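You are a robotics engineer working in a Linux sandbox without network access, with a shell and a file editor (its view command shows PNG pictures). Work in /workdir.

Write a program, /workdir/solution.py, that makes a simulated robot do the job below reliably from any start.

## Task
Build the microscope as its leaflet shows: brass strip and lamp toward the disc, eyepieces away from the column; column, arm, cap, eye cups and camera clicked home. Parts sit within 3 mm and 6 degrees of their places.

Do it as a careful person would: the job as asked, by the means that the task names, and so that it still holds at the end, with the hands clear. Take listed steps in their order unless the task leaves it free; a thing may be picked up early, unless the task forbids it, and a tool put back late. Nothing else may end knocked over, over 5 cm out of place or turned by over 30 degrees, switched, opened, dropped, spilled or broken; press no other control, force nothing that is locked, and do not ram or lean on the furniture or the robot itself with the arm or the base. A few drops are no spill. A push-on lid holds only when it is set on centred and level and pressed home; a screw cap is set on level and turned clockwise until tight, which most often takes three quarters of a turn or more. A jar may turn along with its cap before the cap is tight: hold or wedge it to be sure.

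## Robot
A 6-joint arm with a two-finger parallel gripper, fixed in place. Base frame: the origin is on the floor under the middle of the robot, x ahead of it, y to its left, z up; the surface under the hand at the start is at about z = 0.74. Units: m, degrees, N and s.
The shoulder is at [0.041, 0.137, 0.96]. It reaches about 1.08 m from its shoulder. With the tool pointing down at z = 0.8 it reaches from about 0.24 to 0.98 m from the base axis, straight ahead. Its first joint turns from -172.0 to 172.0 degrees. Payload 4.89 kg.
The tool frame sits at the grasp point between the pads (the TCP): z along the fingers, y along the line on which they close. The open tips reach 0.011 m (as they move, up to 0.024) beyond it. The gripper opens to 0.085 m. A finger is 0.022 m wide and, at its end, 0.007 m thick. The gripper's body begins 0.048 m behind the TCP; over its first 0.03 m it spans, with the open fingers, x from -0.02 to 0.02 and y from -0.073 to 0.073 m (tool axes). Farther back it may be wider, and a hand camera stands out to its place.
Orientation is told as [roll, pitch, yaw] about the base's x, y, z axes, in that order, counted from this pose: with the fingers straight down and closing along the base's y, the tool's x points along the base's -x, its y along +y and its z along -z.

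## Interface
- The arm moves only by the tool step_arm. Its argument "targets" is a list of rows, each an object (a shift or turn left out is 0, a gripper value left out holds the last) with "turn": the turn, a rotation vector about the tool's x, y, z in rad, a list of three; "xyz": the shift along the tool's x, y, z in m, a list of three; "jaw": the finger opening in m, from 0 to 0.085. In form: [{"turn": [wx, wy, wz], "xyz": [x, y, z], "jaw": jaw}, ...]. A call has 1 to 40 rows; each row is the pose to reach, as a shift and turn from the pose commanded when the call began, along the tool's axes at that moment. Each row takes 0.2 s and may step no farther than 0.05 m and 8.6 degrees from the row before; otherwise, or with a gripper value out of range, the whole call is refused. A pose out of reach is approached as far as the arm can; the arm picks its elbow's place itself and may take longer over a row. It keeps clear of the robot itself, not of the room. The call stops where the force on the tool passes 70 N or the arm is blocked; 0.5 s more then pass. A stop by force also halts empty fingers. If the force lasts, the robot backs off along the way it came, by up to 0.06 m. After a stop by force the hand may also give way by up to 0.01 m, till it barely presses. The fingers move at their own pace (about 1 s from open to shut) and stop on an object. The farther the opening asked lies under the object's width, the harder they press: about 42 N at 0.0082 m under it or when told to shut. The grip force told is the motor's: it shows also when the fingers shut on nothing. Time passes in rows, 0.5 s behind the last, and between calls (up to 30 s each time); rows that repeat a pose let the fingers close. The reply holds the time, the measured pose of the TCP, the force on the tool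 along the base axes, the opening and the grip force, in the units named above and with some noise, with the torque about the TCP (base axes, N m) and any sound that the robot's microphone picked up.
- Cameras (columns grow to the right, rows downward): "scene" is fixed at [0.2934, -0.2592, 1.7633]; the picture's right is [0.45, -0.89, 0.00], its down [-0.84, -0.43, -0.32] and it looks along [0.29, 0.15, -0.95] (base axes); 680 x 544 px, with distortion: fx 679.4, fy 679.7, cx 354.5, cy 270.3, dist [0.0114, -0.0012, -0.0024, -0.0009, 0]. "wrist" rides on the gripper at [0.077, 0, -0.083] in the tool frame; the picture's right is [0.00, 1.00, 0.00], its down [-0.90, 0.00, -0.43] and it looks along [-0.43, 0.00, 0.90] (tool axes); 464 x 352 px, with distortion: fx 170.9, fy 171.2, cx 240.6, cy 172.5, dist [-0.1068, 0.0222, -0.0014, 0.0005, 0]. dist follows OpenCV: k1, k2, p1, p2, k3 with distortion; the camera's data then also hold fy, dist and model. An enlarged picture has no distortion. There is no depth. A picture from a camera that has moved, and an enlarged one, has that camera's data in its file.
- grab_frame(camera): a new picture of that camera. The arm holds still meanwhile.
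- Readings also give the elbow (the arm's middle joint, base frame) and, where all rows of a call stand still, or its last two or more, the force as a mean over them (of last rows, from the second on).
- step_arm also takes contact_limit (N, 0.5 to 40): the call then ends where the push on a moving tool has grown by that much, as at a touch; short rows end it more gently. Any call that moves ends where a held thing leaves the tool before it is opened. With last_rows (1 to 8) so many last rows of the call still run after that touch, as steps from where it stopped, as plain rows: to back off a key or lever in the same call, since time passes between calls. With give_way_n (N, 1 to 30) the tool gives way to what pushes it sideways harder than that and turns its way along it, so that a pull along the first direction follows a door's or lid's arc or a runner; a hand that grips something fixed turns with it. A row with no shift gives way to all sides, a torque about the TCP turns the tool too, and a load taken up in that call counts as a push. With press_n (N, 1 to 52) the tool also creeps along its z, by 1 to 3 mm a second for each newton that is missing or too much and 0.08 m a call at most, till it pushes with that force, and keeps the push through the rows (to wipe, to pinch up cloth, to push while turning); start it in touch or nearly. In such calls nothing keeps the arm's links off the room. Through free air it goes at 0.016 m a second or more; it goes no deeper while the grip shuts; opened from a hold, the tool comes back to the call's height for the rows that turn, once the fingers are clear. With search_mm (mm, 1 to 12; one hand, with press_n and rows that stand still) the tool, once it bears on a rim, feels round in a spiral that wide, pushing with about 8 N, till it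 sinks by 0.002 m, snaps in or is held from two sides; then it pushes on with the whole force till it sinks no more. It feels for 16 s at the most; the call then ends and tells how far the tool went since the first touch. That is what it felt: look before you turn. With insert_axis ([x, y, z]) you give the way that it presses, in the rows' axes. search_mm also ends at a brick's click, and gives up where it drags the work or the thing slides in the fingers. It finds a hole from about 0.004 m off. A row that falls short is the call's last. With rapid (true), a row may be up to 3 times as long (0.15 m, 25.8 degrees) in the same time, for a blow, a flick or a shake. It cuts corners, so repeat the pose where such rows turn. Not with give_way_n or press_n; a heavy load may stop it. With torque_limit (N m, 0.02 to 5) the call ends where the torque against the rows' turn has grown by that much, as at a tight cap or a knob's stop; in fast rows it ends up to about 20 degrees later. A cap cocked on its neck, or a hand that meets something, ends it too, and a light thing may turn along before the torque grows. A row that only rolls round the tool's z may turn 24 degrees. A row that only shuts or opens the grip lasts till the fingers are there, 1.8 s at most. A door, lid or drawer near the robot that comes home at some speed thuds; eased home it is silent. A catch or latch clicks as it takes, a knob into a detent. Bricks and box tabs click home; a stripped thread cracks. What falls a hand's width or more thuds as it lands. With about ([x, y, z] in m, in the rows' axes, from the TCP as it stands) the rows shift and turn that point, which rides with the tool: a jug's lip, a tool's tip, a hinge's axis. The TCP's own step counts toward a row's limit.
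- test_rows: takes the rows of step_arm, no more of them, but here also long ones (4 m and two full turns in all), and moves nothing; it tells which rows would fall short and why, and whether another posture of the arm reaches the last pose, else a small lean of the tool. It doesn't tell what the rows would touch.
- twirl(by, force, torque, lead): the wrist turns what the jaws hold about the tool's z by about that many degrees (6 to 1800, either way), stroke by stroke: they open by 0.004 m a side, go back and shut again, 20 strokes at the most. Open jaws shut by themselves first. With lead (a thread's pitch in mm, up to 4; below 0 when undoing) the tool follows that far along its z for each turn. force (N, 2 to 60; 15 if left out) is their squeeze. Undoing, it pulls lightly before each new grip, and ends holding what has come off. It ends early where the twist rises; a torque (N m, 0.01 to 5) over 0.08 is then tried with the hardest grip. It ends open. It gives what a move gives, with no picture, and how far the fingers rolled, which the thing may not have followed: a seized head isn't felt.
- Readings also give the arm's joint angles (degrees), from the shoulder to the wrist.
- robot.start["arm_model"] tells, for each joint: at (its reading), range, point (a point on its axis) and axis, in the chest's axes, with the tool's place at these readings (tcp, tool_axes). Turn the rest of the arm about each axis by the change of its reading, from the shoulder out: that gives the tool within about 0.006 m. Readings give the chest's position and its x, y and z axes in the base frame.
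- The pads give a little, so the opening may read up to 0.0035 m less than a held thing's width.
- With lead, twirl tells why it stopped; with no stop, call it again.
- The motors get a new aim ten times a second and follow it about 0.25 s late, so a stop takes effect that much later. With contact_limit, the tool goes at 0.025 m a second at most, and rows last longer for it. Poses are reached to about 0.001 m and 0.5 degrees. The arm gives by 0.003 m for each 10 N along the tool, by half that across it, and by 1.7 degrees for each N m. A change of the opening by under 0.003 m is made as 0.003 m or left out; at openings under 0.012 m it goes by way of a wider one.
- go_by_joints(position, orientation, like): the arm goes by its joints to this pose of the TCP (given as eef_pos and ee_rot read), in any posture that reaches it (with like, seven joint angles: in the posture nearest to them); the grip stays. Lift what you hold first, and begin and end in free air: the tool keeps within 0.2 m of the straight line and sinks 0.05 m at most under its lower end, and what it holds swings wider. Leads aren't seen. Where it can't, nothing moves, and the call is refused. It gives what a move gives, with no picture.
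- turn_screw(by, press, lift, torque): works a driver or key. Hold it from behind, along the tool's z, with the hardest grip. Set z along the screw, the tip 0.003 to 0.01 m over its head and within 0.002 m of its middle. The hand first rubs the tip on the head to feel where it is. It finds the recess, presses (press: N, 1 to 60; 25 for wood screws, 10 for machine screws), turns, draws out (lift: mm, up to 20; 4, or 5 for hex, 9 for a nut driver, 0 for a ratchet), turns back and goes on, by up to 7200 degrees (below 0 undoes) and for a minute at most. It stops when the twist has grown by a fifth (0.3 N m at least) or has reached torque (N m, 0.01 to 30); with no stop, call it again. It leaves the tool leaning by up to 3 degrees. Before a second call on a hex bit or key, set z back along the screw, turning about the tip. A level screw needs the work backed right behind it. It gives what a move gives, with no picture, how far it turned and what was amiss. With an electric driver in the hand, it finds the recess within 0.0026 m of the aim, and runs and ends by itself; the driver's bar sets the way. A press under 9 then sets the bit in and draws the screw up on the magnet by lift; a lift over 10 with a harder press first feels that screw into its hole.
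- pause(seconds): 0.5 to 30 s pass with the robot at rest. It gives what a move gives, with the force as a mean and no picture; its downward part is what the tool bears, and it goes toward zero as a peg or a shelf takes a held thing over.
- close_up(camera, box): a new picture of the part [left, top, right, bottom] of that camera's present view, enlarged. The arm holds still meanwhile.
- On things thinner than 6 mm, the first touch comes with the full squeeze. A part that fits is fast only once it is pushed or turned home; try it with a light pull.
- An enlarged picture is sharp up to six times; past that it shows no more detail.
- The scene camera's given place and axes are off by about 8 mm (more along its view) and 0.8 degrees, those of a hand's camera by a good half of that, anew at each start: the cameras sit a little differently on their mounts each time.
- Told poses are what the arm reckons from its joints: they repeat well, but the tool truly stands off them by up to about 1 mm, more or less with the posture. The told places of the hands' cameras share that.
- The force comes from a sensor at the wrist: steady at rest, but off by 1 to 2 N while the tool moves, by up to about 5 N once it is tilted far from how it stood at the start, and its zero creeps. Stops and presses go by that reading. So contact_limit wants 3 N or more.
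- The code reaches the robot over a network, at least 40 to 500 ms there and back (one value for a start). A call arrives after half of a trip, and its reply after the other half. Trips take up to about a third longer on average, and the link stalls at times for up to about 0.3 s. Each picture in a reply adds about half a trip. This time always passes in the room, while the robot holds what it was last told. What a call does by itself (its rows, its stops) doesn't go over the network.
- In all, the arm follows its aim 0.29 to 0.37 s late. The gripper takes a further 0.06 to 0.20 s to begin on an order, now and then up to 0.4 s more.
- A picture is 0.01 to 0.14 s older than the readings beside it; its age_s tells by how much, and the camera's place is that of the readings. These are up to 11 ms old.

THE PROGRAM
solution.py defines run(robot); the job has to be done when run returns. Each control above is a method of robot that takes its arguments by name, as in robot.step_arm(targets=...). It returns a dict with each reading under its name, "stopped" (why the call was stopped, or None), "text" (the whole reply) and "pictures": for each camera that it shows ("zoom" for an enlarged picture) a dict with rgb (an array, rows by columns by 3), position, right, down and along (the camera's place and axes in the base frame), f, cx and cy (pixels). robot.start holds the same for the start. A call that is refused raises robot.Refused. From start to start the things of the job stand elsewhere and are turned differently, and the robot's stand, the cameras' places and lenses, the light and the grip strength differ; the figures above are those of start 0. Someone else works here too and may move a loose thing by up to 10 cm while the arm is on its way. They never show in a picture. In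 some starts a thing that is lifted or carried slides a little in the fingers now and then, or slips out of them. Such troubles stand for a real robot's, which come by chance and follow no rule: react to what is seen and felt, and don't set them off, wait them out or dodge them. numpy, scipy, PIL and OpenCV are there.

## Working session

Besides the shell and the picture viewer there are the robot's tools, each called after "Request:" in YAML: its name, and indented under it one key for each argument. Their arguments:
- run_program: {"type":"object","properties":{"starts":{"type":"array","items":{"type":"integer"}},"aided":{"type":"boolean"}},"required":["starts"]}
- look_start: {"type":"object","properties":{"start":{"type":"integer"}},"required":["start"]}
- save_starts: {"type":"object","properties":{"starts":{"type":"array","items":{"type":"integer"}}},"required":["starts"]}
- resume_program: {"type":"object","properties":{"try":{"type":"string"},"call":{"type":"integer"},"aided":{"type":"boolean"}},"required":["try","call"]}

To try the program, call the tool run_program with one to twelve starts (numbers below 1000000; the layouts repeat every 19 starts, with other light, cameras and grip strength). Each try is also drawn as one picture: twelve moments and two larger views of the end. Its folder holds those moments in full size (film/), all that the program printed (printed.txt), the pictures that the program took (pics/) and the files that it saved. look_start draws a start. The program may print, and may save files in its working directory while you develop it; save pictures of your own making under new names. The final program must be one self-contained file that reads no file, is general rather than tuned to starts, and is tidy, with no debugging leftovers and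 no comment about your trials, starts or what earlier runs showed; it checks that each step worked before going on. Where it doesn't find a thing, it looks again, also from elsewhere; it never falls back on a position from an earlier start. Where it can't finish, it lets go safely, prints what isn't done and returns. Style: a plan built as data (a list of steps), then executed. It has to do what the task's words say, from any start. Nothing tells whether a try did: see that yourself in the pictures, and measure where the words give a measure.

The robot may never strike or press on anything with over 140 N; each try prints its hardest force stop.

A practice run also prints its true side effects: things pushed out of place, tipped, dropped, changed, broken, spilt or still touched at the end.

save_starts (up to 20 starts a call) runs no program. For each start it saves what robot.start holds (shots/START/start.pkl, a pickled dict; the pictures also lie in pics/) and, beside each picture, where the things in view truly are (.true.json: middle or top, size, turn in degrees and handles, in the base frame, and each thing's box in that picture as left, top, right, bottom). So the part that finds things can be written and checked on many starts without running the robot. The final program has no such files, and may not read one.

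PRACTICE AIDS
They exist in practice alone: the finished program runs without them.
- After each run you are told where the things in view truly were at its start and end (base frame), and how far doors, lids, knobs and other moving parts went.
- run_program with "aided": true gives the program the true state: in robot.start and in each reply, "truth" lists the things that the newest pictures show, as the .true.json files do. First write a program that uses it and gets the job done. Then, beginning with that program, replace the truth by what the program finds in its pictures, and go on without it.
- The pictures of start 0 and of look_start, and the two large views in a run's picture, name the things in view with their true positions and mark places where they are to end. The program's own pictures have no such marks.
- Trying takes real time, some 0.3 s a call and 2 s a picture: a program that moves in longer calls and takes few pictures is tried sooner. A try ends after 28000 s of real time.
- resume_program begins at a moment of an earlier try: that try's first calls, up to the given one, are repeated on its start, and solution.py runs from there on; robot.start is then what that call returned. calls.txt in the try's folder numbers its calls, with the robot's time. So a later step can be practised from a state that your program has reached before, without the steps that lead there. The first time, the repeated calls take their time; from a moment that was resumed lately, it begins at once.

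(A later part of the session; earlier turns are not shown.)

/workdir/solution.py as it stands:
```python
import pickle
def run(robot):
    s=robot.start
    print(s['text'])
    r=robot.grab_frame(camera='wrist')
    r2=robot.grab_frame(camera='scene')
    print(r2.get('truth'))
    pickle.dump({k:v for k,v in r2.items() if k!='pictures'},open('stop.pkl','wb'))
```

```bash
cd /workdir && wc -l src/*.py && cat build.sh && cat src/70_job.py
```

```text
    18 src/05_dev.py
   255 src/10_geometry.py
   156 src/20_parts.py
   206 src/30_robot.py
   109 src/40_views.py
   144 src/50_fit.py
   140 src/55_search.py
   246 src/58_scene.py
   279 src/60_planning.py
   665 src/70_job.py
  2218 total
#!/bin/bash
# dev build keeps the #DEV lines; "final" strips them
cd /workdir
if [ "$1" = final ]; then cat src/*.py | grep -v '#DEV$' > solution.py; else cat src/*.py > solution.py; fi
python3 -m py_compile solution.py && wc -l solution.py


# ---------------------------------------------------------------------------
# The plan
# ---------------------------------------------------------------------------

@dataclass(frozen=True)
class Step:
    """One part to build in: its pose on the foot, the part that takes it, how far the two overlap (mm),
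    and the push that clicks it home (N)."""
    name: str
    kind: Kind
    home: np.ndarray
    onto: str
    overlap: float
    push: float = 0.0

    @property
    def entered(self):
        """How far short of its seat the part is once it is past the rim; a catch holds it off by some mm."""
        return max(self.overlap - 2.5, self.overlap / 2, 5.0 if self.push else 0.0) * MM


@dataclass(frozen=True)
class Squaring:
    """Bringing a built-in part that has play in its seat back in line with the foot."""
    name: str
    part: str


HEAD_HOME = at(0, -20, 133)
EYEPIECE_HOMES = [HEAD_HOME @ mouth @ at(z=-20) for mouth in EYE_TUBES]
PLAN = [
    Step("stage disc", DISC, at(0, -20, 16), "foot", 3),
    Step("lamp", LAMP, at(64, -20, 16), "foot", 14),
    Step("column", COLUMN, at(0, 75, 16), "foot", 34, push=32),
    Step("sleeve", SLEEVE, at(0, 75, 50), "column", 156),
    Step("focus arm", ARM, at(0, 75, 95), "column", 111, push=32),
    Step("column cap", CAP, at(0, 75, 198), "column", 8, push=25),
    Step("zoom body", ZOOM, at(0, -20, 77.5), "focus arm", 42),
    Step("head", HEAD, HEAD_HOME, "zoom body", 14),
    Step("left eyepiece", EYEPIECE, EYEPIECE_HOMES[0], "head", 20),
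    Step("right eyepiece", EYEPIECE, EYEPIECE_HOMES[1], "head", 20),
    Step("left eye cup", CUP, EYEPIECE_HOMES[0] @ at(z=38), "left eyepiece", 4, push=21),
    Step("right eye cup", CUP, EYEPIECE_HOMES[1] @ at(z=38), "right eyepiece", 4, push=21),
    Squaring("head in line", "head"),
    Step("camera adapter", ADAPTER, HEAD_HOME @ at(0, 12, 49), "head", 14),
    Step("camera", CAMERA, HEAD_HOME @ at(0, 12, 85), "camera adapter", 5, push=25),
    Squaring("head still in line", "head"),
]
TOLERANCE = 3 * MM
SQUARING_LEEWAYS = (1.6 * MM, 2.0 * MM, 2.4 * MM, 2.8 * MM, np.inf)
ATTEMPTS = 8
SQUEEZE = 0.012


# ---------------------------------------------------------------------------
# Carrying it out
# ---------------------------------------------------------------------------

class Mishap(Exception):
    """Something went wrong that a new attempt may mend."""


class Misplaced(Mishap):
    """Things are not where they were last seen."""


def levelled(kind, place, due, pivot):
    """The pose, turned about a point till its z is that of the due pose; for a round part, its x too."""
    rotation = swing(place[:3, 2], due[:3, 2]) if kind.sides else due[:3, :3] @ place[:3, :3].T
    return pose(pivot, rotation) @ pose(-pivot) @ place


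def joined(things, home):
    """One shape of some built-in parts at their due poses, in the frame of a pose on the foot."""
    return Shape(*(Loft(loft.rings, inverse(home) @ thing.home @ loft.place, loft.is_round)
                   for thing in things for loft in thing.shape.lofts))


class Job:
    def __init__(self, robot):
        self.arm = Arm(robot)
        self.camera = HandCamera(self.arm)
        self.scene = Scene()
        self.built = {"foot": self.scene.foot}
        self.held = None
        self.grasp = None
        self.clicks_before = 0
        self.failed_picks = []

    # Moving and looking

    @property
    def held_place(self):
        return self.arm.tool @ inverse(self.grasp.tool)

    @property
    def held_middle(self):
        return apply(self.held_place, self.held.shape.middle)

    def carried(self, tool):
        return [(self.held.shape, tool @ inverse(self.grasp.tool))] if self.held else []

    def planner(self, thing, strict=True):
        return Planner(self.arm.kinematics, self.scene, thing, strict, self.failed_picks)

    def moving_points(self, jaw=None):
        """Points all over the hand and what it holds, in the tool frame."""
        held = [apply(place, shape.skin) for shape, place in self.carried(pose())]
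        return np.concatenate([hand_points(round(max(self.arm.jaw, jaw or 0) / MM)), *held])

    def travel(self, target, jaw=None):
        arm = self.arm
        solids = self.scene.solids() + self.scene.clutter if self.scene.board is not None else []
        way = find_way(arm.kinematics, Obstacles(solids), arm.aim, target, self.moving_points(jaw))
        if not arm.follow(way or [target], jaw):
            self.check_hold()
            raise Misplaced("the arm was stopped on its way")
        log('  travel top', round(max([p[2, 3] for p in way] + [0]), 3), 'miss', show(target, self.arm.tool))  #DEV
        arm.sync()
        if np.linalg.norm((arm.tool - target)[:3, 3]) > 0.004:
            arm.slide(target)
            arm.sync()
        self.check_hold()

    def look(self, points, least_zoom=1.0):
        view = self.camera.look(points, least_zoom)
        view.hand += self.carried(view.tool)
        return view

    def viewpoint(self, point, yaw, pitch, distance):
        """The tool pose from which the camera sees the point clear of the fingers."""
        turned = turn(Z, yaw) @ turn(Y, pitch) @ TOOL_DOWN
        sight = self.camera.mount[:3, 3] + distance * unit(self.camera.mount[:3, 2] + (0.12, 0, 0.05))
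        return pose(point - apply(turned, sight)) @ turned

    def survey(self, second=False):
        """Views of the whole board from four places; a second survey takes other places."""
        board, views = self.scene.board, []
        hang = max([apply(place, shape.points)[:, 2].max() for shape, place in self.carried(pose())] + [0.02])
        ahead, pitch = (-0.04, -12) if second else (0.07, 0)
        stations = (-0.4, -0.15, 0.15, 0.4) if second else (-0.3, -0.1, 0.1, 0.3)
        for x in stations[::-1 if apply(inverse(board), self.arm.aim[:3, 3])[0] > 0 else 1]:
            self.travel(pose((*apply(board, (x, ahead, 0))[:2], 1.06 + hang)) @ turn(Y, pitch) @ TOOL_DOWN,
                        None if self.held else OPEN)
            views.append(self.look(apply(board, [(x + dx, y, 0) for dx in (-0.27, 0, 0.27) for y in (-0.22, 0.28)]), 2.4))
        return views

    # Getting to know the table

    def explore(self):
        scene = self.scene
        self.find_board()
        for second in (False, True):
            views = self.survey(second)
            scene.foot.place = scene.find_foot(views, calibrate=True)
            if scene.foot.place is not None:
                break
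        else:
            raise Mishap("the foot is not to be seen")
        self.calibrate(views)
        scene.fit_board(views)
        self.find_leaflet(views)
        column = next(thing for thing in scene.things if thing.kind is COLUMN)
        self.find_parts(views, {column: [scene.board @ COLUMN_HOLDER @ turn(Z, 90 * k) for k in range(4)]})

    def find_board(self):
        self.travel(moved(self.arm.aim, (1.2 - self.arm.aim[2, 3]) * Z), OPEN)
        views = []
        for y in (-0.05, 0.3, -0.4):
            self.travel(shift(0.55, y, 1.2) @ TOOL_DOWN)
            views.append(self.look(apply(shift(0.58, y, TABLE), grid(0.36, 0.72, 0.03).reshape(-1, 3))))
            self.scene.board = find_board(views)
            if self.scene.board is not None:
                return
        raise Mishap("the work board is not to be seen")

    def calibrate(self, views):
        """Corrects the camera's mount from views of the foot all round."""
        foot, views = self.scene.foot, list(views)
        for yaw, pitch, distance in ((90, -20, 0.33), (0, 0, 0.3), (-90, -20, 0.33)):
            self.travel(self.viewpoint(foot.middle, yaw, pitch, distance))
            views.append(self.look(apply(foot.place, foot.shape.points), 3.0))
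        foot.place = fit(FOOT.shape, foot.place, spread(5, 0.3, 0.02, 3), views, blurs=(5, 3, 2, 1, 0.5, 0, 0),
                         count=400, calibrate=True)
        log('  mount', show(self.camera.told_mount, self.camera.mount, axes=self.camera.told_mount), np.array([support(FOOT.shape, foot.place, [v]) for v in views]))  #DEV
        for v in views[-3:]: snap('calib', v, [(FOOT.shape, foot.place)])  #DEV

    def find_leaflet(self, views):
        scene = self.scene
        for x in (0.05, -0.15, 0.25):
            self.travel(pose((*apply(scene.board, (x, -0.02, 0))[:2], 1.16)) @ turn(Y, -28) @ TOOL_DOWN)
            space = [(x + dx, y, z) for dx in (-0.36, 0, 0.36) for y, z in ((0.13, 0), (0.33, 0.29))]
            view = self.look(apply(scene.board, space))
            found = scene.find_leaflet(view, views)
            snap('leaflet', view, scene.leaflet)  #DEV
            if found:
                return

    def find_parts(self, views, hints):
        """Finds all loose parts in the views of a survey, and surveys from elsewhere if one is missing."""
        scene = self.scene
        loose = [thing for thing in scene.things if thing.home is None and thing is not self.held]
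        for thing in loose:
            thing.place, thing.doubtful = None, False
        scene.find_clutter(views)
        scene.find(loose, views, hints)
        if any(thing.place is None or thing.doubtful for thing in loose):
            views = views + self.survey(second=True)
            for thing in (t for t in loose if t.doubtful):
                hints[thing], thing.place = [], None
            scene.find(loose, views, hints)
        scene.find_clutter(views)
        for v in views: snap('survey', v, scene.solids() + scene.clutter)  #DEV

    def find_foot_again(self, views):
        scene, foot = self.scene, self.scene.foot
        others = [(t.shape, t.place) for t in self.built.values() if t is not foot]
        quality, place = refit(FOOT.shape, foot.place, views, others, spread(1, 0.1, 0.02, 0.5), spread(6, 0.1, 0.02, 5))
        if quality < 0.55:
            place = scene.find_foot(views, calibrate=False)
        if place is not None:
            scene.carry_along(foot, place)

    def look_round(self, step):
        """Finds the foot and the loose parts anew."""
        scene, views = self.scene, self.survey()
        self.find_foot_again(views)
        hints = {thing: [] if thing.place is None else [thing.place] for thing in scene.things}
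        for thing in (t for t in scene.things if t.kind is step.kind and t.place is None):
            hints[thing].append(self.seat(step))
        self.find_parts(views, hints)

    # Taking a part

    def seat(self, step, onto_place=None):
        onto = self.built[step.onto]
        return (onto.place if onto_place is None else onto_place) @ inverse(onto.home) @ step.home

    def goals(self, step):
        seat = self.seat(step)
        return [Goal(seat @ twin, seat[:3, 2], step.overlap * MM) for twin in step.kind.twins()]

    def nearest_goal(self, step, place):
        return max(self.goals(step), key=lambda goal: np.trace(inverse(goal.place) @ place))

    def misfit(self, step, place):
        """How far a pose is from the seat: (mm sideways, mm short, degrees tilted, degrees turned)."""
        seat = self.seat(step)
        off = max((inverse(seat) @ place @ twin for twin in step.kind.twins()), key=np.trace)
        x, y, z = (apply(off, step.kind.shape.middle) - step.kind.shape.middle) / MM
        return np.hypot(x, y), z, angle_between(off[:3, 2], Z), abs(heading(off)) if step.kind.sides else 0.0

    def seated(self, step, place):
        sideways, short, tilted, turned = self.misfit(step, place)
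        if step.push:
            return self.clicked and max(sideways, abs(short)) < 6
        return max(sideways, abs(short)) < 3 and tilted < 6 and turned < 4

    def started(self, step, place):
        """Whether a part in that pose is already partly in its seat."""
        sideways, short, tilted, _ = self.misfit(step, place)
        return sideways < 4 and short < step.overlap - 1 and tilted < 8

    def loose(self, step):
        return [t for t in self.scene.things if t.kind is step.kind and t.home is None and t.place is not None]

    def choose(self, step):
        """The loose part for a step and how to take it: straight to its seat if that can be done."""
        things = self.loose(step)
        if not things:
            raise Misplaced(f"no {step.kind.name} is to be seen")
        goals = self.goals(step)
        for thing in things:
            if self.started(step, thing.place):
                return self.planner(thing).best([self.nearest_goal(step, thing.place)]), True
        for with_clutter, direct in itertools.product((True, False), repeat=2):
            planners = [self.planner(thing, with_clutter) for thing in things]
            choice = min((p.best(goals) if direct else p.detour(goals) for p in planners), key=lambda c: c.cost)
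            if choice.grasp:
                return choice, direct
        raise Misplaced(f"the {step.kind.name} cannot be reached")

    def fetch(self, step):
        """Takes the part for a step in a grasp that suits its seat."""
        for _ in range(3):
            choice, direct = self.choose(step)
            if choice.grasp is None:
                break
            started = self.started(step, choice.thing.place)
            log(f'  plan {choice.cost:.2f} direct {direct} started {started} grasp', choice.grasp.tool[:3, 3] * 1000, choice.grasp.tool[:3, 2], round(choice.grasp.width, 4), 'pick', (choice.thing.place @ choice.grasp.tool)[:3, 2], 'put', (choice.goal.place @ choice.grasp.tool)[:3, 2], (choice.goal.place @ choice.grasp.tool)[:3, 0])  #DEV
            self.take(choice.thing, choice.grasp)
            if started:
                return
            self.lift()
            if direct:
                return
            self.set_down(choice.goal)
        raise Misplaced(f"no grasp on the {step.kind.name} suits its seat")

    def sight(self, thing, views, leeway):
        """Adds a view of a thing from close by and corrects its pose, which may be off by `leeway`."""
        before = thing.middle
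        views.append(self.look(apply(thing.place, thing.shape.points)))
        usual = spread(1.5, 0.4, 0.2, 2) if thing.place[2, 2] > 0.99995 else spread(1.2, 0.8, 2, 2)
        quality, place = refit(thing.shape, thing.place, views, self.scene.solids(thing), usual, spread(5, 1.5, 3, 10))
        snap('sight ' + thing.kind.name, views[-1], [(thing.shape, place)])  #DEV
        if quality < 0.48:
            self.scene.mirages.append((thing.kind, before))
            raise Misplaced(f"the {thing.kind.name} is no longer where it was")
< truncated lines 329-383 >
...rasp.cost = np.inf
            raise Mishap(f"the {self.held.kind.name} is not in the fingers as it should be")
        self.grasp.tool = inverse(place) @ view.tool
        view.hand += self.carried(view.tool)
        return view

    def let_go(self):
        """Opens the fingers and backs off; returns the thing that was held."""
        arm, thing = self.arm, self.held
        thing.place, self.held = self.held_place, None
        arm.set_jaw(self.grasp.release)
        arm.sync()
        arm.slide(backed(arm.aim, 0.05), 0.012)
        return thing

    def set_down(self, goal=None):
        """Lays the held thing down on the board, standing if that can be done."""
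        arm, planner = self.arm, self.planner(self.held)
        as_held = pose(rotation=self.held_place[:3, :3])
        in_hand = Grasp(self.grasp.tool, self.grasp.width, 0.0)
        for rest in (pose(), *self.held.kind.rests, as_held):
            goal = goal or planner.best(planner.resting_goals(rest), in_hand).goal
        goal = goal or planner.resting_goals(as_held)[0]
        self.travel(moved(goal.place @ self.grasp.tool, 0.04 * Z))
        if arm.advance(-0.03 * Z, 0.004, contact_limit=4):
            arm.advance(-0.025 * Z, 0.0015, contact_limit=4)
        self.let_go()

    # Building it in

    def measure(self, step, goal, views):
        """Looks at the held part and its seat together; returns the goal as it then seems to lie."""
        onto = self.built[step.onto]
        skin = apply(onto.place, onto.shape.skin)
        near = skin[np.linalg.norm(skin - goal.mouth, axis=1) < 0.06]
        views.append(self.check_grip(spread(0.4, 0.25, 0.5, 0.8), near))
        quality, place = refit(onto.shape, onto.place, views, self.scene.solids(onto), spread(1, 0.4, 0.25, 0.7),
                               spread(5, 1, 0.5, 5), onto.place)
        snap('seat ' + step.name, views[-1], [(onto.shape, place)])  #DEV
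        if quality < 0.4:
            raise Misplaced(f"the {step.onto} is not where it was")
        change = levelled(onto.kind, place, onto.place, goal.mouth) @ inverse(onto.place)
        return Goal(change @ goal.place, goal.out, goal.way), change

    def vantage(self, goal):
        """A tool pose over the goal, set back as far as it takes to see its mouth past the held part."""
        over = moved(goal.place @ self.grasp.tool, (goal.way + 0.04) * goal.out)
        back = unit(np.cross(goal.out, np.cross(goal.out, over[:3, 0])))
        obstacles, tool = Obstacles(self.scene.solids()), over
        for distance in np.arange(0.01, 0.07, 0.01):
            to_part = self.grasp.tool @ inverse(tool)
            hidden = self.held.shape.hides(apply(to_part @ tool, self.camera.mount[:3, 3]), apply(to_part, [goal.mouth]))
            farther = moved(over, distance * back)
            if not hidden[0] or obstacles.clearance(apply(farther, self.moving_points())).min() < 0.008:
                break
            tool = farther
        return tool

    def suitable(self, step, goals):
        """The goal that the held part best reaches in its present grasp."""
        goal = self.planner(self.held, strict=False).best(goals, self.grasp).goal
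        if goal is None:
            self.grasp.cost = np.inf
            raise Mishap(f"the grasp on the {step.kind.name} does not suit its seat")
        return goal

    def hover(self, goal, gap):
        """Takes the held part to a gap over the mouth of its seat; backs off if it touches on the way."""
        free = self.arm.slide(moved(goal.place @ self.grasp.tool, (goal.way + gap) * goal.out), 0.005, contact_limit=12)
        if not free:
            log('  TOUCHED on the way')  #DEV
            self.check_hold()
            self.arm.advance(0.015 * goal.out)
        self.arm.sync(goal.out)

    def line_up(self, step):
        """Brings the held part just over its seat; returns its goal."""
        due, views = self.suitable(step, self.goals(step)), []
        self.travel(self.vantage(due))
        goal, change = self.measure(step, due, views)
        for _ in range(3):
            self.hover(self.suitable(step, [goal]), 0.014)
            goal, change = self.measure(step, due, views)
            aside = np.cross((goal.place @ self.grasp.tool - self.arm.tool)[:3, 3], goal.out)
            if np.linalg.norm(aside) < 0.003:
                break
        self.scene.carry_along(self.built[step.onto], change @ self.built[step.onto].place)
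        self.hover(goal, 0.008)
        return goal

    def short_of(self, goal):
        """How far the held part still has to go."""
        return (self.held_middle - apply(goal.place, self.held.shape.middle)) @ goal.out

    def enter(self, goal, entered):
        """Lowers the held part into the mouth of its seat, feeling for it if it catches on the rim."""
        arm, tool = self.arm, goal.place @ self.grasp.tool
        marks = goal.way + np.arange(6, -6.1, -1.5) * MM
        if not arm.follow([moved(tool, mark * goal.out) for mark in marks], contact_limit=5):
            self.check_hold()
            self.report('caught', goal)  #DEV
            if self.short_of(goal) > entered:
                arm.press(-goal.out, 10, rows=3, search_mm=3)
                self.report('search', goal)  #DEV
                arm.ease(-goal.out)

    def push_home(self, step, goal):
        """Lowers the held part onto its seat and presses it as hard as it takes."""
        arm = self.arm
        for _ in range(4):
            if self.short_of(goal) > 0.008:
                arm.advance((0.005 - self.short_of(goal)) * goal.out, 0.004, contact_limit=10)
                self.check_hold()
                self.report('slide', goal)  #DEV
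        arm.advance(-(np.clip(self.short_of(goal), 0, 0.008) + 0.004) * goal.out, 0.0012, contact_limit=5)
        self.report('bottom', goal)  #DEV
        if step.push:
            for force in (step.push, step.push + 8, step.push + 16):
                if (force == step.push or not self.clicked) and self.short_of(goal) < step.entered:
                    arm.press(-goal.out, force)
                    self.report('press', goal)  #DEV
        elif self.short_of(goal) > 0.0015:
            arm.press(-goal.out, 12)
            self.report('press', goal)  #DEV
        arm.ease(-goal.out)

    def report(self, tag, goal): log(f'  {tag}: left {self.short_of(goal) * 1000:.1f} of {goal.way * 1000:.0f}', show(goal.place @ self.grasp.tool, self.arm.tool, axes=goal.place), 'F', self.arm.force @ goal.place[:3, :3], f'w {self.arm.jaw * 1000:.1f}')  #DEV

    def withdraw(self, goal):
        self.arm.advance(max(goal.way + 0.02 - self.short_of(goal), 0.01) * goal.out, 0.005)
        self.arm.sync()

    def build_in(self, step):
        goal, started = self.nearest_goal(step, self.held_place), self.started(step, self.held_place)
        if started and not step.push:
            self.withdraw(goal)
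        if not (started and step.push):
            goal = self.line_up(step)
            self.clicks_before = self.arm.clicks
            self.report('over', goal)  #DEV
            self.enter(goal, step.entered)
        self.push_home(step, goal)
        try:
            if not self.went_home(step, goal):
                raise Mishap(f"the {step.kind.name} did not go home")
        except Mishap:
            if self.held:
                self.withdraw(goal)
            raise
        self.confirm(step, self.let_go())

    @property
    def clicked(self):
        return self.arm.clicks > self.clicks_before

    def went_home(self, step, goal):
        if step.push:
            self.report('checked', goal)  #DEV
            return self.clicked
        self.check_grip(spread(0.5, 0.5, 0.5, 0.8))
        self.report('checked', goal)  #DEV
        return self.short_of(goal) < 0.0025

    def confirm(self, step, thing):
        """Looks whether a part that has been let go sits in its place, and notes it as built in.
        For a part that has clicked home but cannot be made out, the click is proof enough."""
        left_at = thing.place
        for yaw in (None, 0, 70):
            if yaw is not None:
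                self.review(yaw)
            seat, others = self.seat(step), self.scene.solids(thing)
            views = [self.look(apply(seat, thing.shape.points), 2.5)]
            guess = levelled(step.kind, self.nearest_goal(step, left_at).place, seat, apply(seat, thing.shape.middle))
            rated = [refit(thing.shape, guess, views, others, usual, wide, seat) for usual, wide in (
                (spread(0.7, 0.4, 0.2, 1.0), spread(3, 1, 0.3, 4)), (spread(1.5, 3, 0.5, 1.0), spread(3, 5, 4, 5)))]
            quality, thing.place = rated[int(rated[0][0] < 0.87 * rated[1][0])]
            snap('done ' + step.name, views[0], [(thing.shape, thing.place)])  #DEV
            log('  misfit', np.array([quality, *self.misfit(step, thing.place)]), 'in foot frame', show(self.scene.foot.place @ step.home, thing.place, axes=self.scene.foot.place))  #DEV
            if quality > UNSEEN and self.seated(step, thing.place):
                return self.note_built(step, thing)
        if step.push:
            thing.place = guess
            return self.note_built(step, thing)
        if quality <= UNSEEN:
            thing.place = None
            raise Misplaced(f"the {step.kind.name} is not to be seen in its place")
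        raise Mishap(f"the {step.kind.name} does not sit right")

    def note_built(self, step, thing):
        thing.place = levelled(step.kind, thing.place, self.seat(step), thing.middle)
        thing.home, thing.base, self.built[step.name] = step.home, self.built[step.onto], thing

    def do(self, step):
        """Carries out a step; after a mishap it looks round, takes the part anew where needed, and goes on."""
        unsure, tries_in_hand, self.clicks_before, self.failed_picks = False, 0, self.arm.clicks, []
        for _ in range(ATTEMPTS):
            try:
                if unsure:
                    self.look_round(step)
                if self.held and (tries_in_hand >= 2 or self.grasp.cost == np.inf):
                    self.set_down()
                if not self.held:
                    for thing in self.loose(step):
                        if self.seated(step, thing.place):
                            return self.note_built(step, thing)
                    tries_in_hand = 0
                    self.fetch(step)
                tries_in_hand += 1
                return self.build_in(step)
            except Mishap as mishap:
                print(f"{step.name}: {mishap}")
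                log('MISHAP', mishap)  #DEV
                unsure = isinstance(mishap, Misplaced)
        raise Mishap(f"the {step.name} could not be built in")

    # Checking and squaring what is built

    def review(self, yaw=0):
        """Looks at the whole microscope from above and corrects the poses of its foot and its head."""
        scene, foot, head = self.scene, self.scene.foot, self.built.get("head")
        self.travel(self.viewpoint(apply(foot.place, (0, -0.02, 0.17)), yaw, 0, 0.27), OPEN)
        views = [self.look(np.concatenate([apply(t.place, t.shape.points) for t in self.built.values()]), 3.0)]
        quality, place = refit(FOOT.shape, foot.place, views, scene.solids(foot), spread(1, 0.1, 0.02, 0.5),
                               spread(6, 0.1, 0.02, 5))
        if quality < 0.45:
            raise Misplaced("the foot is not where it was")
        scene.carry_along(foot, place)
        if head:
            top = [t for t in self.built.values() if t.stands_on(head)]
            shape, others = joined(top, head.home), scene.solids(*top)
            places = [fit(shape, head.place @ turn(Z, angle), spread(3, 0.5, 0.2, 6), views, others,
                          (3, 2, 1, 0.5, 0, 0), count=320) for angle in range(-40, 41, 8)]
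            quality, place = best_of((support(shape, place, views, others), place) for place in places)
            log('  swivel', np.array([quality]), 'in foot frame', show(foot.place @ head.home, place, axes=foot.place))  #DEV
            snap('swivel', views[0], [(head.shape, place), (foot.shape, foot.place), (shape, place)])  #DEV
            if quality < 0.43:
                raise Misplaced("the head is not where it was")
            scene.carry_along(head, place)

    def swivel(self, thing, change):
        """Turns and shifts a built-in part within the play of its seat; tells whether there was a grasp for that."""
        arm, grasp = self.arm, self.planner(thing, strict=False).hold_in_place()
        if grasp is None:
            return False
        log('  plan swivel', grasp.tool[:3, 3] * 1000, grasp.tool[:3, 2], grasp.width, show(thing.place, change @ thing.place))  #DEV
        place = thing.place
        try:
            self.take(thing, grasp)
            arm.follow(straight(arm.aim, change @ arm.aim, degrees=1.5) + [change @ arm.aim] * 3)
            log('  swivelled', arm.force, arm.reading['wrist_torque'], 'miss', show(arm.aim, arm.tool))  #DEV
            self.let_go()
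        finally:
            thing.place = place
        self.scene.carry_along(thing, change @ place)
        return True

    def square(self, squaring):
        """Tells whether the part, with all that it bears, is in line with the foot in the end."""
        thing, self.failed_picks, off = self.built[squaring.part], [], np.inf
        for leeway in SQUARING_LEEWAYS:
            try:
                self.review()
                change = level_change(thing.place, self.scene.foot.place @ thing.home)
                middles = np.array([t.middle for t in self.built.values() if t.stands_on(thing)])
                off = np.linalg.norm(apply(change, middles) - middles, axis=1).max()
                log('  off', round(off * 1000, 2))  #DEV
                if off < leeway or not self.swivel(thing, change):
                    break
            except Mishap as mishap:
                print(f"{squaring.name}: {mishap}")
                log('MISHAP', mishap)  #DEV
                self.find_foot_again(self.survey())
        return off < TOLERANCE

    def finish(self):
        """Puts down what is still held and takes the hand clear."""
        if self.held:
            try:
                self.set_down()
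            except Mishap as mishap:
                print(mishap)
        self.arm.advance(max(1.1 - self.arm.aim[2, 3], 0.03) * Z)


def run(robot):
    job, done = Job(robot), []
    try:
        job.explore()
        for step in PLAN:
            log('STEP', step.name, round(_time.process_time()))  #DEV
            if isinstance(step, Step):
                job.do(step)
            elif not job.square(step):
                continue
            done.append(step)
    except (Mishap, robot.Refused) as trouble:
        print(f"Stopped: {trouble}")
    job.finish()
    missing = [step.name for step in PLAN if not any(step is other for other in done)]
    print("Not done: " + ", ".join(missing) if missing else "The microscope is built.")
```

```bash
cd /workdir && cat src/60_planning.py
```

```text
# ---------------------------------------------------------------------------
# Planning grasps and ways
# ---------------------------------------------------------------------------

HOVER = 0.06
STEEPEST_TOOL = 66
LEANS = sorted({*range(-180, 180, 15), -38, 38, -52, 52}, key=abs)
PUSHING_TURNS = [turn(Z, yaw) @ turn(Y, tilt) @ turn(Z, roll) @ TOOL_DOWN for tilt in (0, 25, 50)
                 for roll in ((0, 90, 180, 270) if tilt else (0,)) for yaw in range(0, 360, 45)]


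class Obstacles:
    """The table and some (shape, pose) pairs."""

    def __init__(self, solids):
        self.solids = []
        for shape, place in solids:
            points = apply(place, shape.points)
            self.solids.append((shape, inverse(place), points.min(0), points.max(0)))

    def clearance(self, points, radii=0.0, horizon=0.03):
        """The distance of each point from the nearest obstacle, up to `horizon`."""
        radii = np.broadcast_to(radii, len(points))
        nearest = np.minimum(points[:, 2] - TABLE - radii, horizon)
        reach = (radii + horizon)[:, None]
        first, last = (points - reach).min(0), (points + reach).max(0)
        for shape, back, low, high in self.solids:
            if (last > low).all() and (first < high).all():
                near = np.flatnonzero(((points > low - reach) & (points < high + reach)).all(1))
                nearest[near] = np.minimum(nearest[near], shape.clearance(apply(back, points[near])) - radii[near])
        return nearest


@dataclass
class Grasp:
    """The tool's pose in a part's frame, and the part's width there."""
    tool: np.ndarray
    width: float
    cost: float

    @property
    def opening(self):
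        return min(self.width + 0.013, OPEN)

    @property
    def release(self):
        return min(self.width + 0.009, OPEN)


@dataclass
class Goal:
    """A pose for a part, which it reaches against the direction `out` over the distance `way`."""
    place: np.ndarray
    out: np.ndarray
    way: float
    cost: float = 0.0

    @property
    def mouth(self):
        return self.place[:3, 3] + self.way * self.out


@dataclass
class Choice:
    cost: float = np.inf
    thing: Thing = None
    grasp: Grasp = None
    goal: Goal = None


def backed(tool, distance):
    return tool @ shift(z=-distance)


@functools.lru_cache(None)
def grips_of(kind):
    """(site, lean, tool pose in the part's frame) for all ways to close on a kind."""
    return [(site, lean, at(*site.point) @ turn(Z, site.across) @ turn(Y, -site.slope) @ turn(X, lean)
             @ turn(Z, 90 + flip) @ TOOL_DOWN @ shift(z=site.bite * MM - tip_of(site.width * MM)))
            for site, lean, flip in itertools.product(kind.sites, LEANS, (0, 180))]


class Planner:
    """Finds a grasp that suits both the place where a thing lies and one of its goals.
    Unless it is `strict`, the hand may brush against cloth."""

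    def __init__(self, kinematics, scene, thing, strict=True, failed_picks=()):
        self.kinematics, self.scene, self.thing, self.failed_picks = kinematics, scene, thing, failed_picks
        behind = [(BEHIND_LEAFLET, place) for _, place in scene.leaflet]
        self.obstacles = Obstacles(scene.solids(thing) + behind + (scene.clutter if strict else scene.firm_clutter))
        self.known, self.slack = {}, 0.0

    def recall(self, key, work_out):
            self.known[key] = work_out()

    def cramp(self, tools, jaw):
        """A cost for how near the robot comes to obstacles and to its limits in these poses."""
        points, worst = hand_points(round(jaw / MM)), 0.0
        for tool in tools:
            room, balls = self.kinematics.solve(tool)
            if room < 4:
                return np.inf
            gaps = self.obstacles.clearance(apply(tool, points)) / MM
            tips, hand = gaps[:PAD_POINTS].min(), gaps[PAD_POINTS:].min()
            arm = self.obstacles.clearance(balls[:, :3], balls[:, 3]).min() / MM
            if min(tips - 1, hand - 2, arm - 3) < -self.slack:
                return np.inf
            worst = max(worst, 1.5 * ramp(tips, 4, 0) + 1.5 * ramp(hand, 12, 0) + ramp(arm, 25, 0) + ramp(room, 20, 0))
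        return worst

    def grasps(self):
        """The grasps that point down far enough where the thing lies, with the tips clear of the floor."""
        place, found = self.thing.place, []
        for site, lean, tool in grips_of(self.thing.kind):
            world = place @ tool
            if world[2, 2] > -np.cos(np.radians(STEEPEST_TOOL)) or abs(world[2, 1]) > np.sin(np.radians(32)):
                continue
            tilt, slope = np.degrees([np.arccos(min(-world[2, 2], 1)), np.arcsin(abs(world[2, 1]))])
            tips = apply(world, hand_points(round(site.width))[:PAD_POINTS])
            lift = max(0.0, (self.scene.floor(tips) + 2 * MM - tips[:, 2]).max())
            if lift < 6 * MM:
                cost = site.cost + abs(lean) / 60 + (tilt / 50) ** 2 + slope / 10 + lift / (4 * MM)
                found.append(Grasp(inverse(place) @ moved(world, lift * Z), site.width * MM, cost))
        return sorted(found, key=lambda grasp: grasp.cost)

    def fits_hand(self, grasp):
        """Whether only the pads touch the thing, on the way in and when shut."""
        for back, jaw in ((0, grasp.width + 3 * MM), (0.012, grasp.opening), (0.03, grasp.opening)):
            points = apply(backed(grasp.tool, back), hand_points(round(jaw / MM)))
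            if self.thing.shape.clearance(points).min() < 0.3 * MM:
                return False
        return True

    def hides_telltale(self, grasp):
        point, eye = self.thing.kind.telltale, apply(grasp.tool, EYE)
        if point is None:
            return False
        return self.thing.shape.hides(eye, np.array([point]) * MM + 0.008 * unit((eye[0], eye[1], 0)))[0]

    def pick_cost(self, grasp, lifts=(0.03, 0.08)):
        tool = self.thing.place @ grasp.tool
        way_in = [backed(tool, back) for back in (0, 0.015, 0.035, HOVER)]
        cost = self.cramp(way_in + [moved(tool, up * Z) for up in lifts], grasp.opening)
        if cost == np.inf or not self.fits_hand(grasp):
            return np.inf
        for failed, flip in itertools.product(self.failed_picks, (0, 180)):
            cost += 2 * (np.abs(twist(inverse(tool) @ failed @ turn(Z, flip)) / np.repeat((0.02, 0.4), 3)).max() < 1)
        skin = apply(self.thing.place, self.thing.shape.surface(40))
        cost += 4 * self.blindness(backed(tool, HOVER), skin) + 3 * self.hides_telltale(grasp)
        return cost + abs(self.kinematics.roll(tool)) / 400

    def goal_cost(self, grasp, goal):
        tool = goal.place @ grasp.tool
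        backs = np.r_[np.arange(0, goal.way, 0.02), goal.way, goal.way + 0.05]
        cost = self.cramp([moved(tool, back * goal.out) for back in backs], grasp.width)
        if cost < np.inf:
            cost = max(cost, self.cramp([backed(tool, back) for back in (0, 0.02, HOVER)], grasp.release))
        if cost < np.inf:
            hover = moved(tool, (goal.way + 0.015) * goal.out)
            rim = goal.mouth + 0.003 * goal.out + 0.012 * np.r_[goal.place[:3, :2].T, -goal.place[:3, :2].T]
            cost += 2 * self.blindness(hover, rim) + ramp(angle_between(apply(hover, EYE) - goal.mouth, goal.out), 55, 85)
        return cost + (angle_between(tool[:3, 2], -Z) / 50) ** 2 + abs(self.kinematics.roll(tool)) / 400

    def blindness(self, tool, points):
        """The share of the points that other things hide from the hand camera."""
        eye = apply(tool, EYE)
        points, hidden = points + 0.01 * unit(eye - points), np.zeros(len(points), bool)
        for shape, place in self.scene.solids(self.thing):
            hidden |= shape.hides(apply(inverse(place), eye), apply(inverse(place), points))
        return hidden.mean()

    def best(self, goals, in_hand=None):
        """The cheapest choice of grasp and goal; with the grasp `in_hand`, of the goal alone."""
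        choice, self.slack = Choice(), 2.0 if in_hand else 0.0
        for grasp in [in_hand] if in_hand else self.recall(self.thing.place.tobytes(), self.grasps):
            if grasp.cost >= choice.cost:
                break
            for goal in goals:
                tool = goal.place @ grasp.tool
                if tool[2, 2] > -np.cos(np.radians(STEEPEST_TOOL)):
                    continue
                cost = grasp.cost + goal.cost + (0 if in_hand else self.recall(id(grasp), lambda: self.pick_cost(grasp)))
                if cost < choice.cost:
                    key = (np.round(tool[:3] * 500).astype(int).tobytes(), grasp.width)
                    cost += self.recall(key, lambda: self.goal_cost(grasp, goal))
                if cost < choice.cost:
                    choice = Choice(cost, self.thing, grasp, goal)
        return choice

    def cheapest(self, grasps=None, lifts=(0.03, 0.08)):
        """The cheapest choice of a grasp alone, without a goal."""
        choice = Choice()
        for grasp in grasps or self.grasps():
            cost = grasp.cost + self.pick_cost(grasp, lifts) if grasp.cost < choice.cost else np.inf
            if cost < choice.cost:
                choice = Choice(cost, self.thing, grasp)
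        return choice

    def resting_goals(self, rest):
        """Goals that lay the thing down in the given turn where the board is free."""
        shape, goals = self.thing.shape, []
        height = -((shape.points - shape.middle) @ rest[2, :3]).min()
        for spot in self.recall("spots", lambda: self.scene.free_spots(self.thing)):
            goals += [Goal(pose(spot + height * Z) @ turn(Z, angle) @ rest @ pose(-shape.middle), Z, 0.0)
                      for angle in range(0, 360, 30)]
        return goals

    def detour(self, goals):
        """A choice that lays the thing down in such a way that a second grasp can bring it to a goal;
        failing that, one that only gets it into the open."""
        thing, place = self.thing, self.thing.place
        for rest in (pose(), pose(rotation=place[:3, :3]), *thing.kind.rests):
            stops = [stop for stop in self.resting_goals(rest)[:12] if self.best([stop]).grasp]
            for stop in stops:
                thing.place = stop.place
                stop.cost = self.best(goals).cost
            thing.place = place
            choice = self.best([stop for stop in stops if stop.cost < np.inf])
            if choice.grasp:
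                return choice
        return self.cheapest()

    def shoves(self):
        """The shifts that the thing is free to make on its floor, first those after which it is easy to take."""
        thing, place, rated = self.thing, self.thing.place, []
        skin, grasps = apply(place, thing.shape.skin) + 2 * MM * Z, self.grasps()[:40]
        tightest = min(self.obstacles.clearance(skin).min(), 0) - 1.5 * MM
        for angle in range(0, 360, 20):
            for steps in range(1, 8):
                offset = steps * 0.01 * turn(Z, angle)[:3, 0]
                thing.place = moved(place, offset)
                if self.obstacles.clearance(skin + offset).min() < tightest or not self.scene.near_board(thing.middle):
                    break
                if steps in (2, 4, 7):
                    rated.append((min(self.cheapest(grasps).cost, 20) - steps / 10, offset))
        thing.place = place
        return [offset for _, offset in sorted(rated, key=lambda pair: pair[0])]

    def stroke(self):
        """The first and last tool pose of a push with shut fingers that frees the thing; None if there is none."""
        thing, points = self.thing, hand_points(0)
        heights, to_thing = apply(thing.place, thing.shape.points)[:, 2], inverse(thing.place)
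        for offset, share, turned in itertools.product(self.shoves(), (0.25, 0.7), PUSHING_TURNS):
            way, pads = unit(offset), apply(turned, points[:PAD_POINTS])
            tip = np.r_[thing.middle[:2], heights.min() + share * np.ptp(heights)]
            start = moved(turned, tip - pads[pads[:, 2].argmin()] * Z - tip_of(0) * turned[:3, 2] * (1, 1, 0))
            while thing.shape.clearance(apply(to_thing @ start, points[:PAD_POINTS])).min() < 3 * MM:
                start = moved(start, -2 * MM * way)
            way_in = [backed(start, back) for back in (0, 0.015, 0.035, HOVER)]
            end = moved(start, offset + 3 * MM * way)
            if (self.cramp([*way_in, *straight(start, end, 0.01), backed(end, 0.03), backed(end, HOVER)], 0) < np.inf
                    and min(thing.shape.clearance(apply(to_thing @ tool, points)).min() for tool in way_in) > MM):
                return start, end
        return None


def find_way(kinematics, obstacles, start, end, points):
    """Poses that go up, across and down from start to end, as low as the points on the tool allow."""
    lowest = max(start[2, 3], end[2, 3])
    for height in (*np.arange(lowest, 1.22, 0.02), max(lowest, 1.22)):
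        up, over = (moved(p, (height - p[2, 3]) * Z) for p in (start, end))
        across = kinematics.between(up, over, 0.015, 5)
        shares = np.linspace(0, 1, len(across) + 1)[1:]
        at_ends = [obstacles.clearance(apply(p, points)).min() for p in (start, end)]
        length = np.linalg.norm(up[:3, 3] - over[:3, 3]) + 0.1 * np.linalg.norm(vector_of(inverse(up) @ over))
        for share, tool in zip(shares, across):
            wanted = min(0.02, at_ends[0] + 0.3 * share * length, at_ends[1] + 0.3 * (1 - share) * length) - 1e-6
            balls = kinematics.solve(tool)[1]
            if (obstacles.clearance(apply(tool, points)).min() < wanted
                    or obstacles.clearance(balls[:, :3], balls[:, 3]).min() < 0):
                break
        else:
            break
    legs = [(start, up), (up, over), (over, end)]
    return [p for a, b in legs if np.abs(a - b).max() > 1e-4 for p in (*kinematics.between(a, b, 0.04, 7), b)]
```

```bash
cd /workdir && sed -n 318,392p src/70_job.py
```

```text
        self.failed_picks.append(thing.place @ grasp.tool)
        self.travel(backed(thing.place @ grasp.tool, HOVER), grasp.opening)
        self.sight(thing, views, 6 * MM)
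        tool = thing.place @ grasp.tool
        arm.slide(backed(tool, 0.045))
        arm.sync(tool[:3, 2])
        way_in = [backed(tool, back * MM) for back in (40, 35, 30, 25, 20, 16, 12, 9, 6, 3, 0, 0)]
        try:
            if not arm.follow(way_in, contact_limit=6):
                raise Misplaced(f"something is in the way of the {name}")
            self.sight(thing, views, 3 * MM)
            arm.set_jaw(max(grasp.width - SQUEEZE, 0))
            log(f'  shut width {arm.jaw * 1000:.1f} of {grasp.width * 1000:.1f} force {arm.reading["finger_force"]}', arm.force, 'miss', show(tool, arm.tool))  #DEV
            if not -0.0065 < arm.jaw - grasp.width < 0.004:
                arm.set_jaw(grasp.opening)
                raise Misplaced(f"the fingers missed the {name}")
        except Mishap:
            arm.slide(backed(tool, HOVER), 0.012)
            raise
        self.held, self.grasp = thing, Grasp(inverse(thing.place) @ arm.tool, grasp.width, 0.0)
        thing.place = None

    def lift(self):
        """Lifts the held thing clear of its place, and some more if it slides down in the fingers."""
        clear = self.held_middle[2] + 0.04
        for _ in range(2):
            if clear - self.held_middle[2] < 0.008:
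                break
            if not self.arm.advance((clear - self.held_middle[2]) * Z, 0.005, contact_limit=15):
                self.check_hold()
                raise Mishap(f"the {self.held.kind.name} did not come up")
            self.check_grip(spread(0.7, 0.4, 1.0, 1.5))

    def check_hold(self):
        if self.held and (self.arm.jaw < self.grasp.width - 0.0075 or self.arm.lost_hold):
            name, self.held = self.held.kind.name, None
            self.arm.slide(backed(self.arm.aim, 0.03), 0.012)
            raise Misplaced(f"the {name} slipped out of the fingers")

    def check_grip(self, usual, also=()):
        """Looks at the held thing, with some more points in the picture, and corrects the grasp."""
        self.check_hold()
        shape = self.held.shape
        points = apply(self.held_place, shape.points)
        view = self.camera.look(np.array([*points, *(points - 0.008 * Z), *also]), 3.0)
        quality, place = refit_held(shape, view.tool @ inverse(self.grasp.tool), view, self.scene.solids(), usual)
        snap('grip ' + self.held.kind.name, view, [(shape, place)])  #DEV
        if quality < 0.4:
            self.grasp.cost = np.inf
            raise Mishap(f"the {self.held.kind.name} is not in the fingers as it should be")
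        self.grasp.tool = inverse(place) @ view.tool
        view.hand += self.carried(view.tool)
        return view

    def let_go(self):
        """Opens the fingers and backs off; returns the thing that was held."""
        arm, thing = self.arm, self.held
        thing.place, self.held = self.held_place, None
        arm.set_jaw(self.grasp.release)
        arm.sync()
        arm.slide(backed(arm.aim, 0.05), 0.012)
        return thing

    def set_down(self, goal=None):
        """Lays the held thing down on the board, standing if that can be done."""
        arm, planner = self.arm, self.planner(self.held)
        as_held = pose(rotation=self.held_place[:3, :3])
        in_hand = Grasp(self.grasp.tool, self.grasp.width, 0.0)
        for rest in (pose(), *self.held.kind.rests, as_held):
            goal = goal or planner.best(planner.resting_goals(rest), in_hand).goal
        goal = goal or planner.resting_goals(as_held)[0]
        self.travel(moved(goal.place @ self.grasp.tool, 0.04 * Z))
        if arm.advance(-0.03 * Z, 0.004, contact_limit=4):
            arm.advance(-0.025 * Z, 0.0015, contact_limit=4)
        self.let_go()
```

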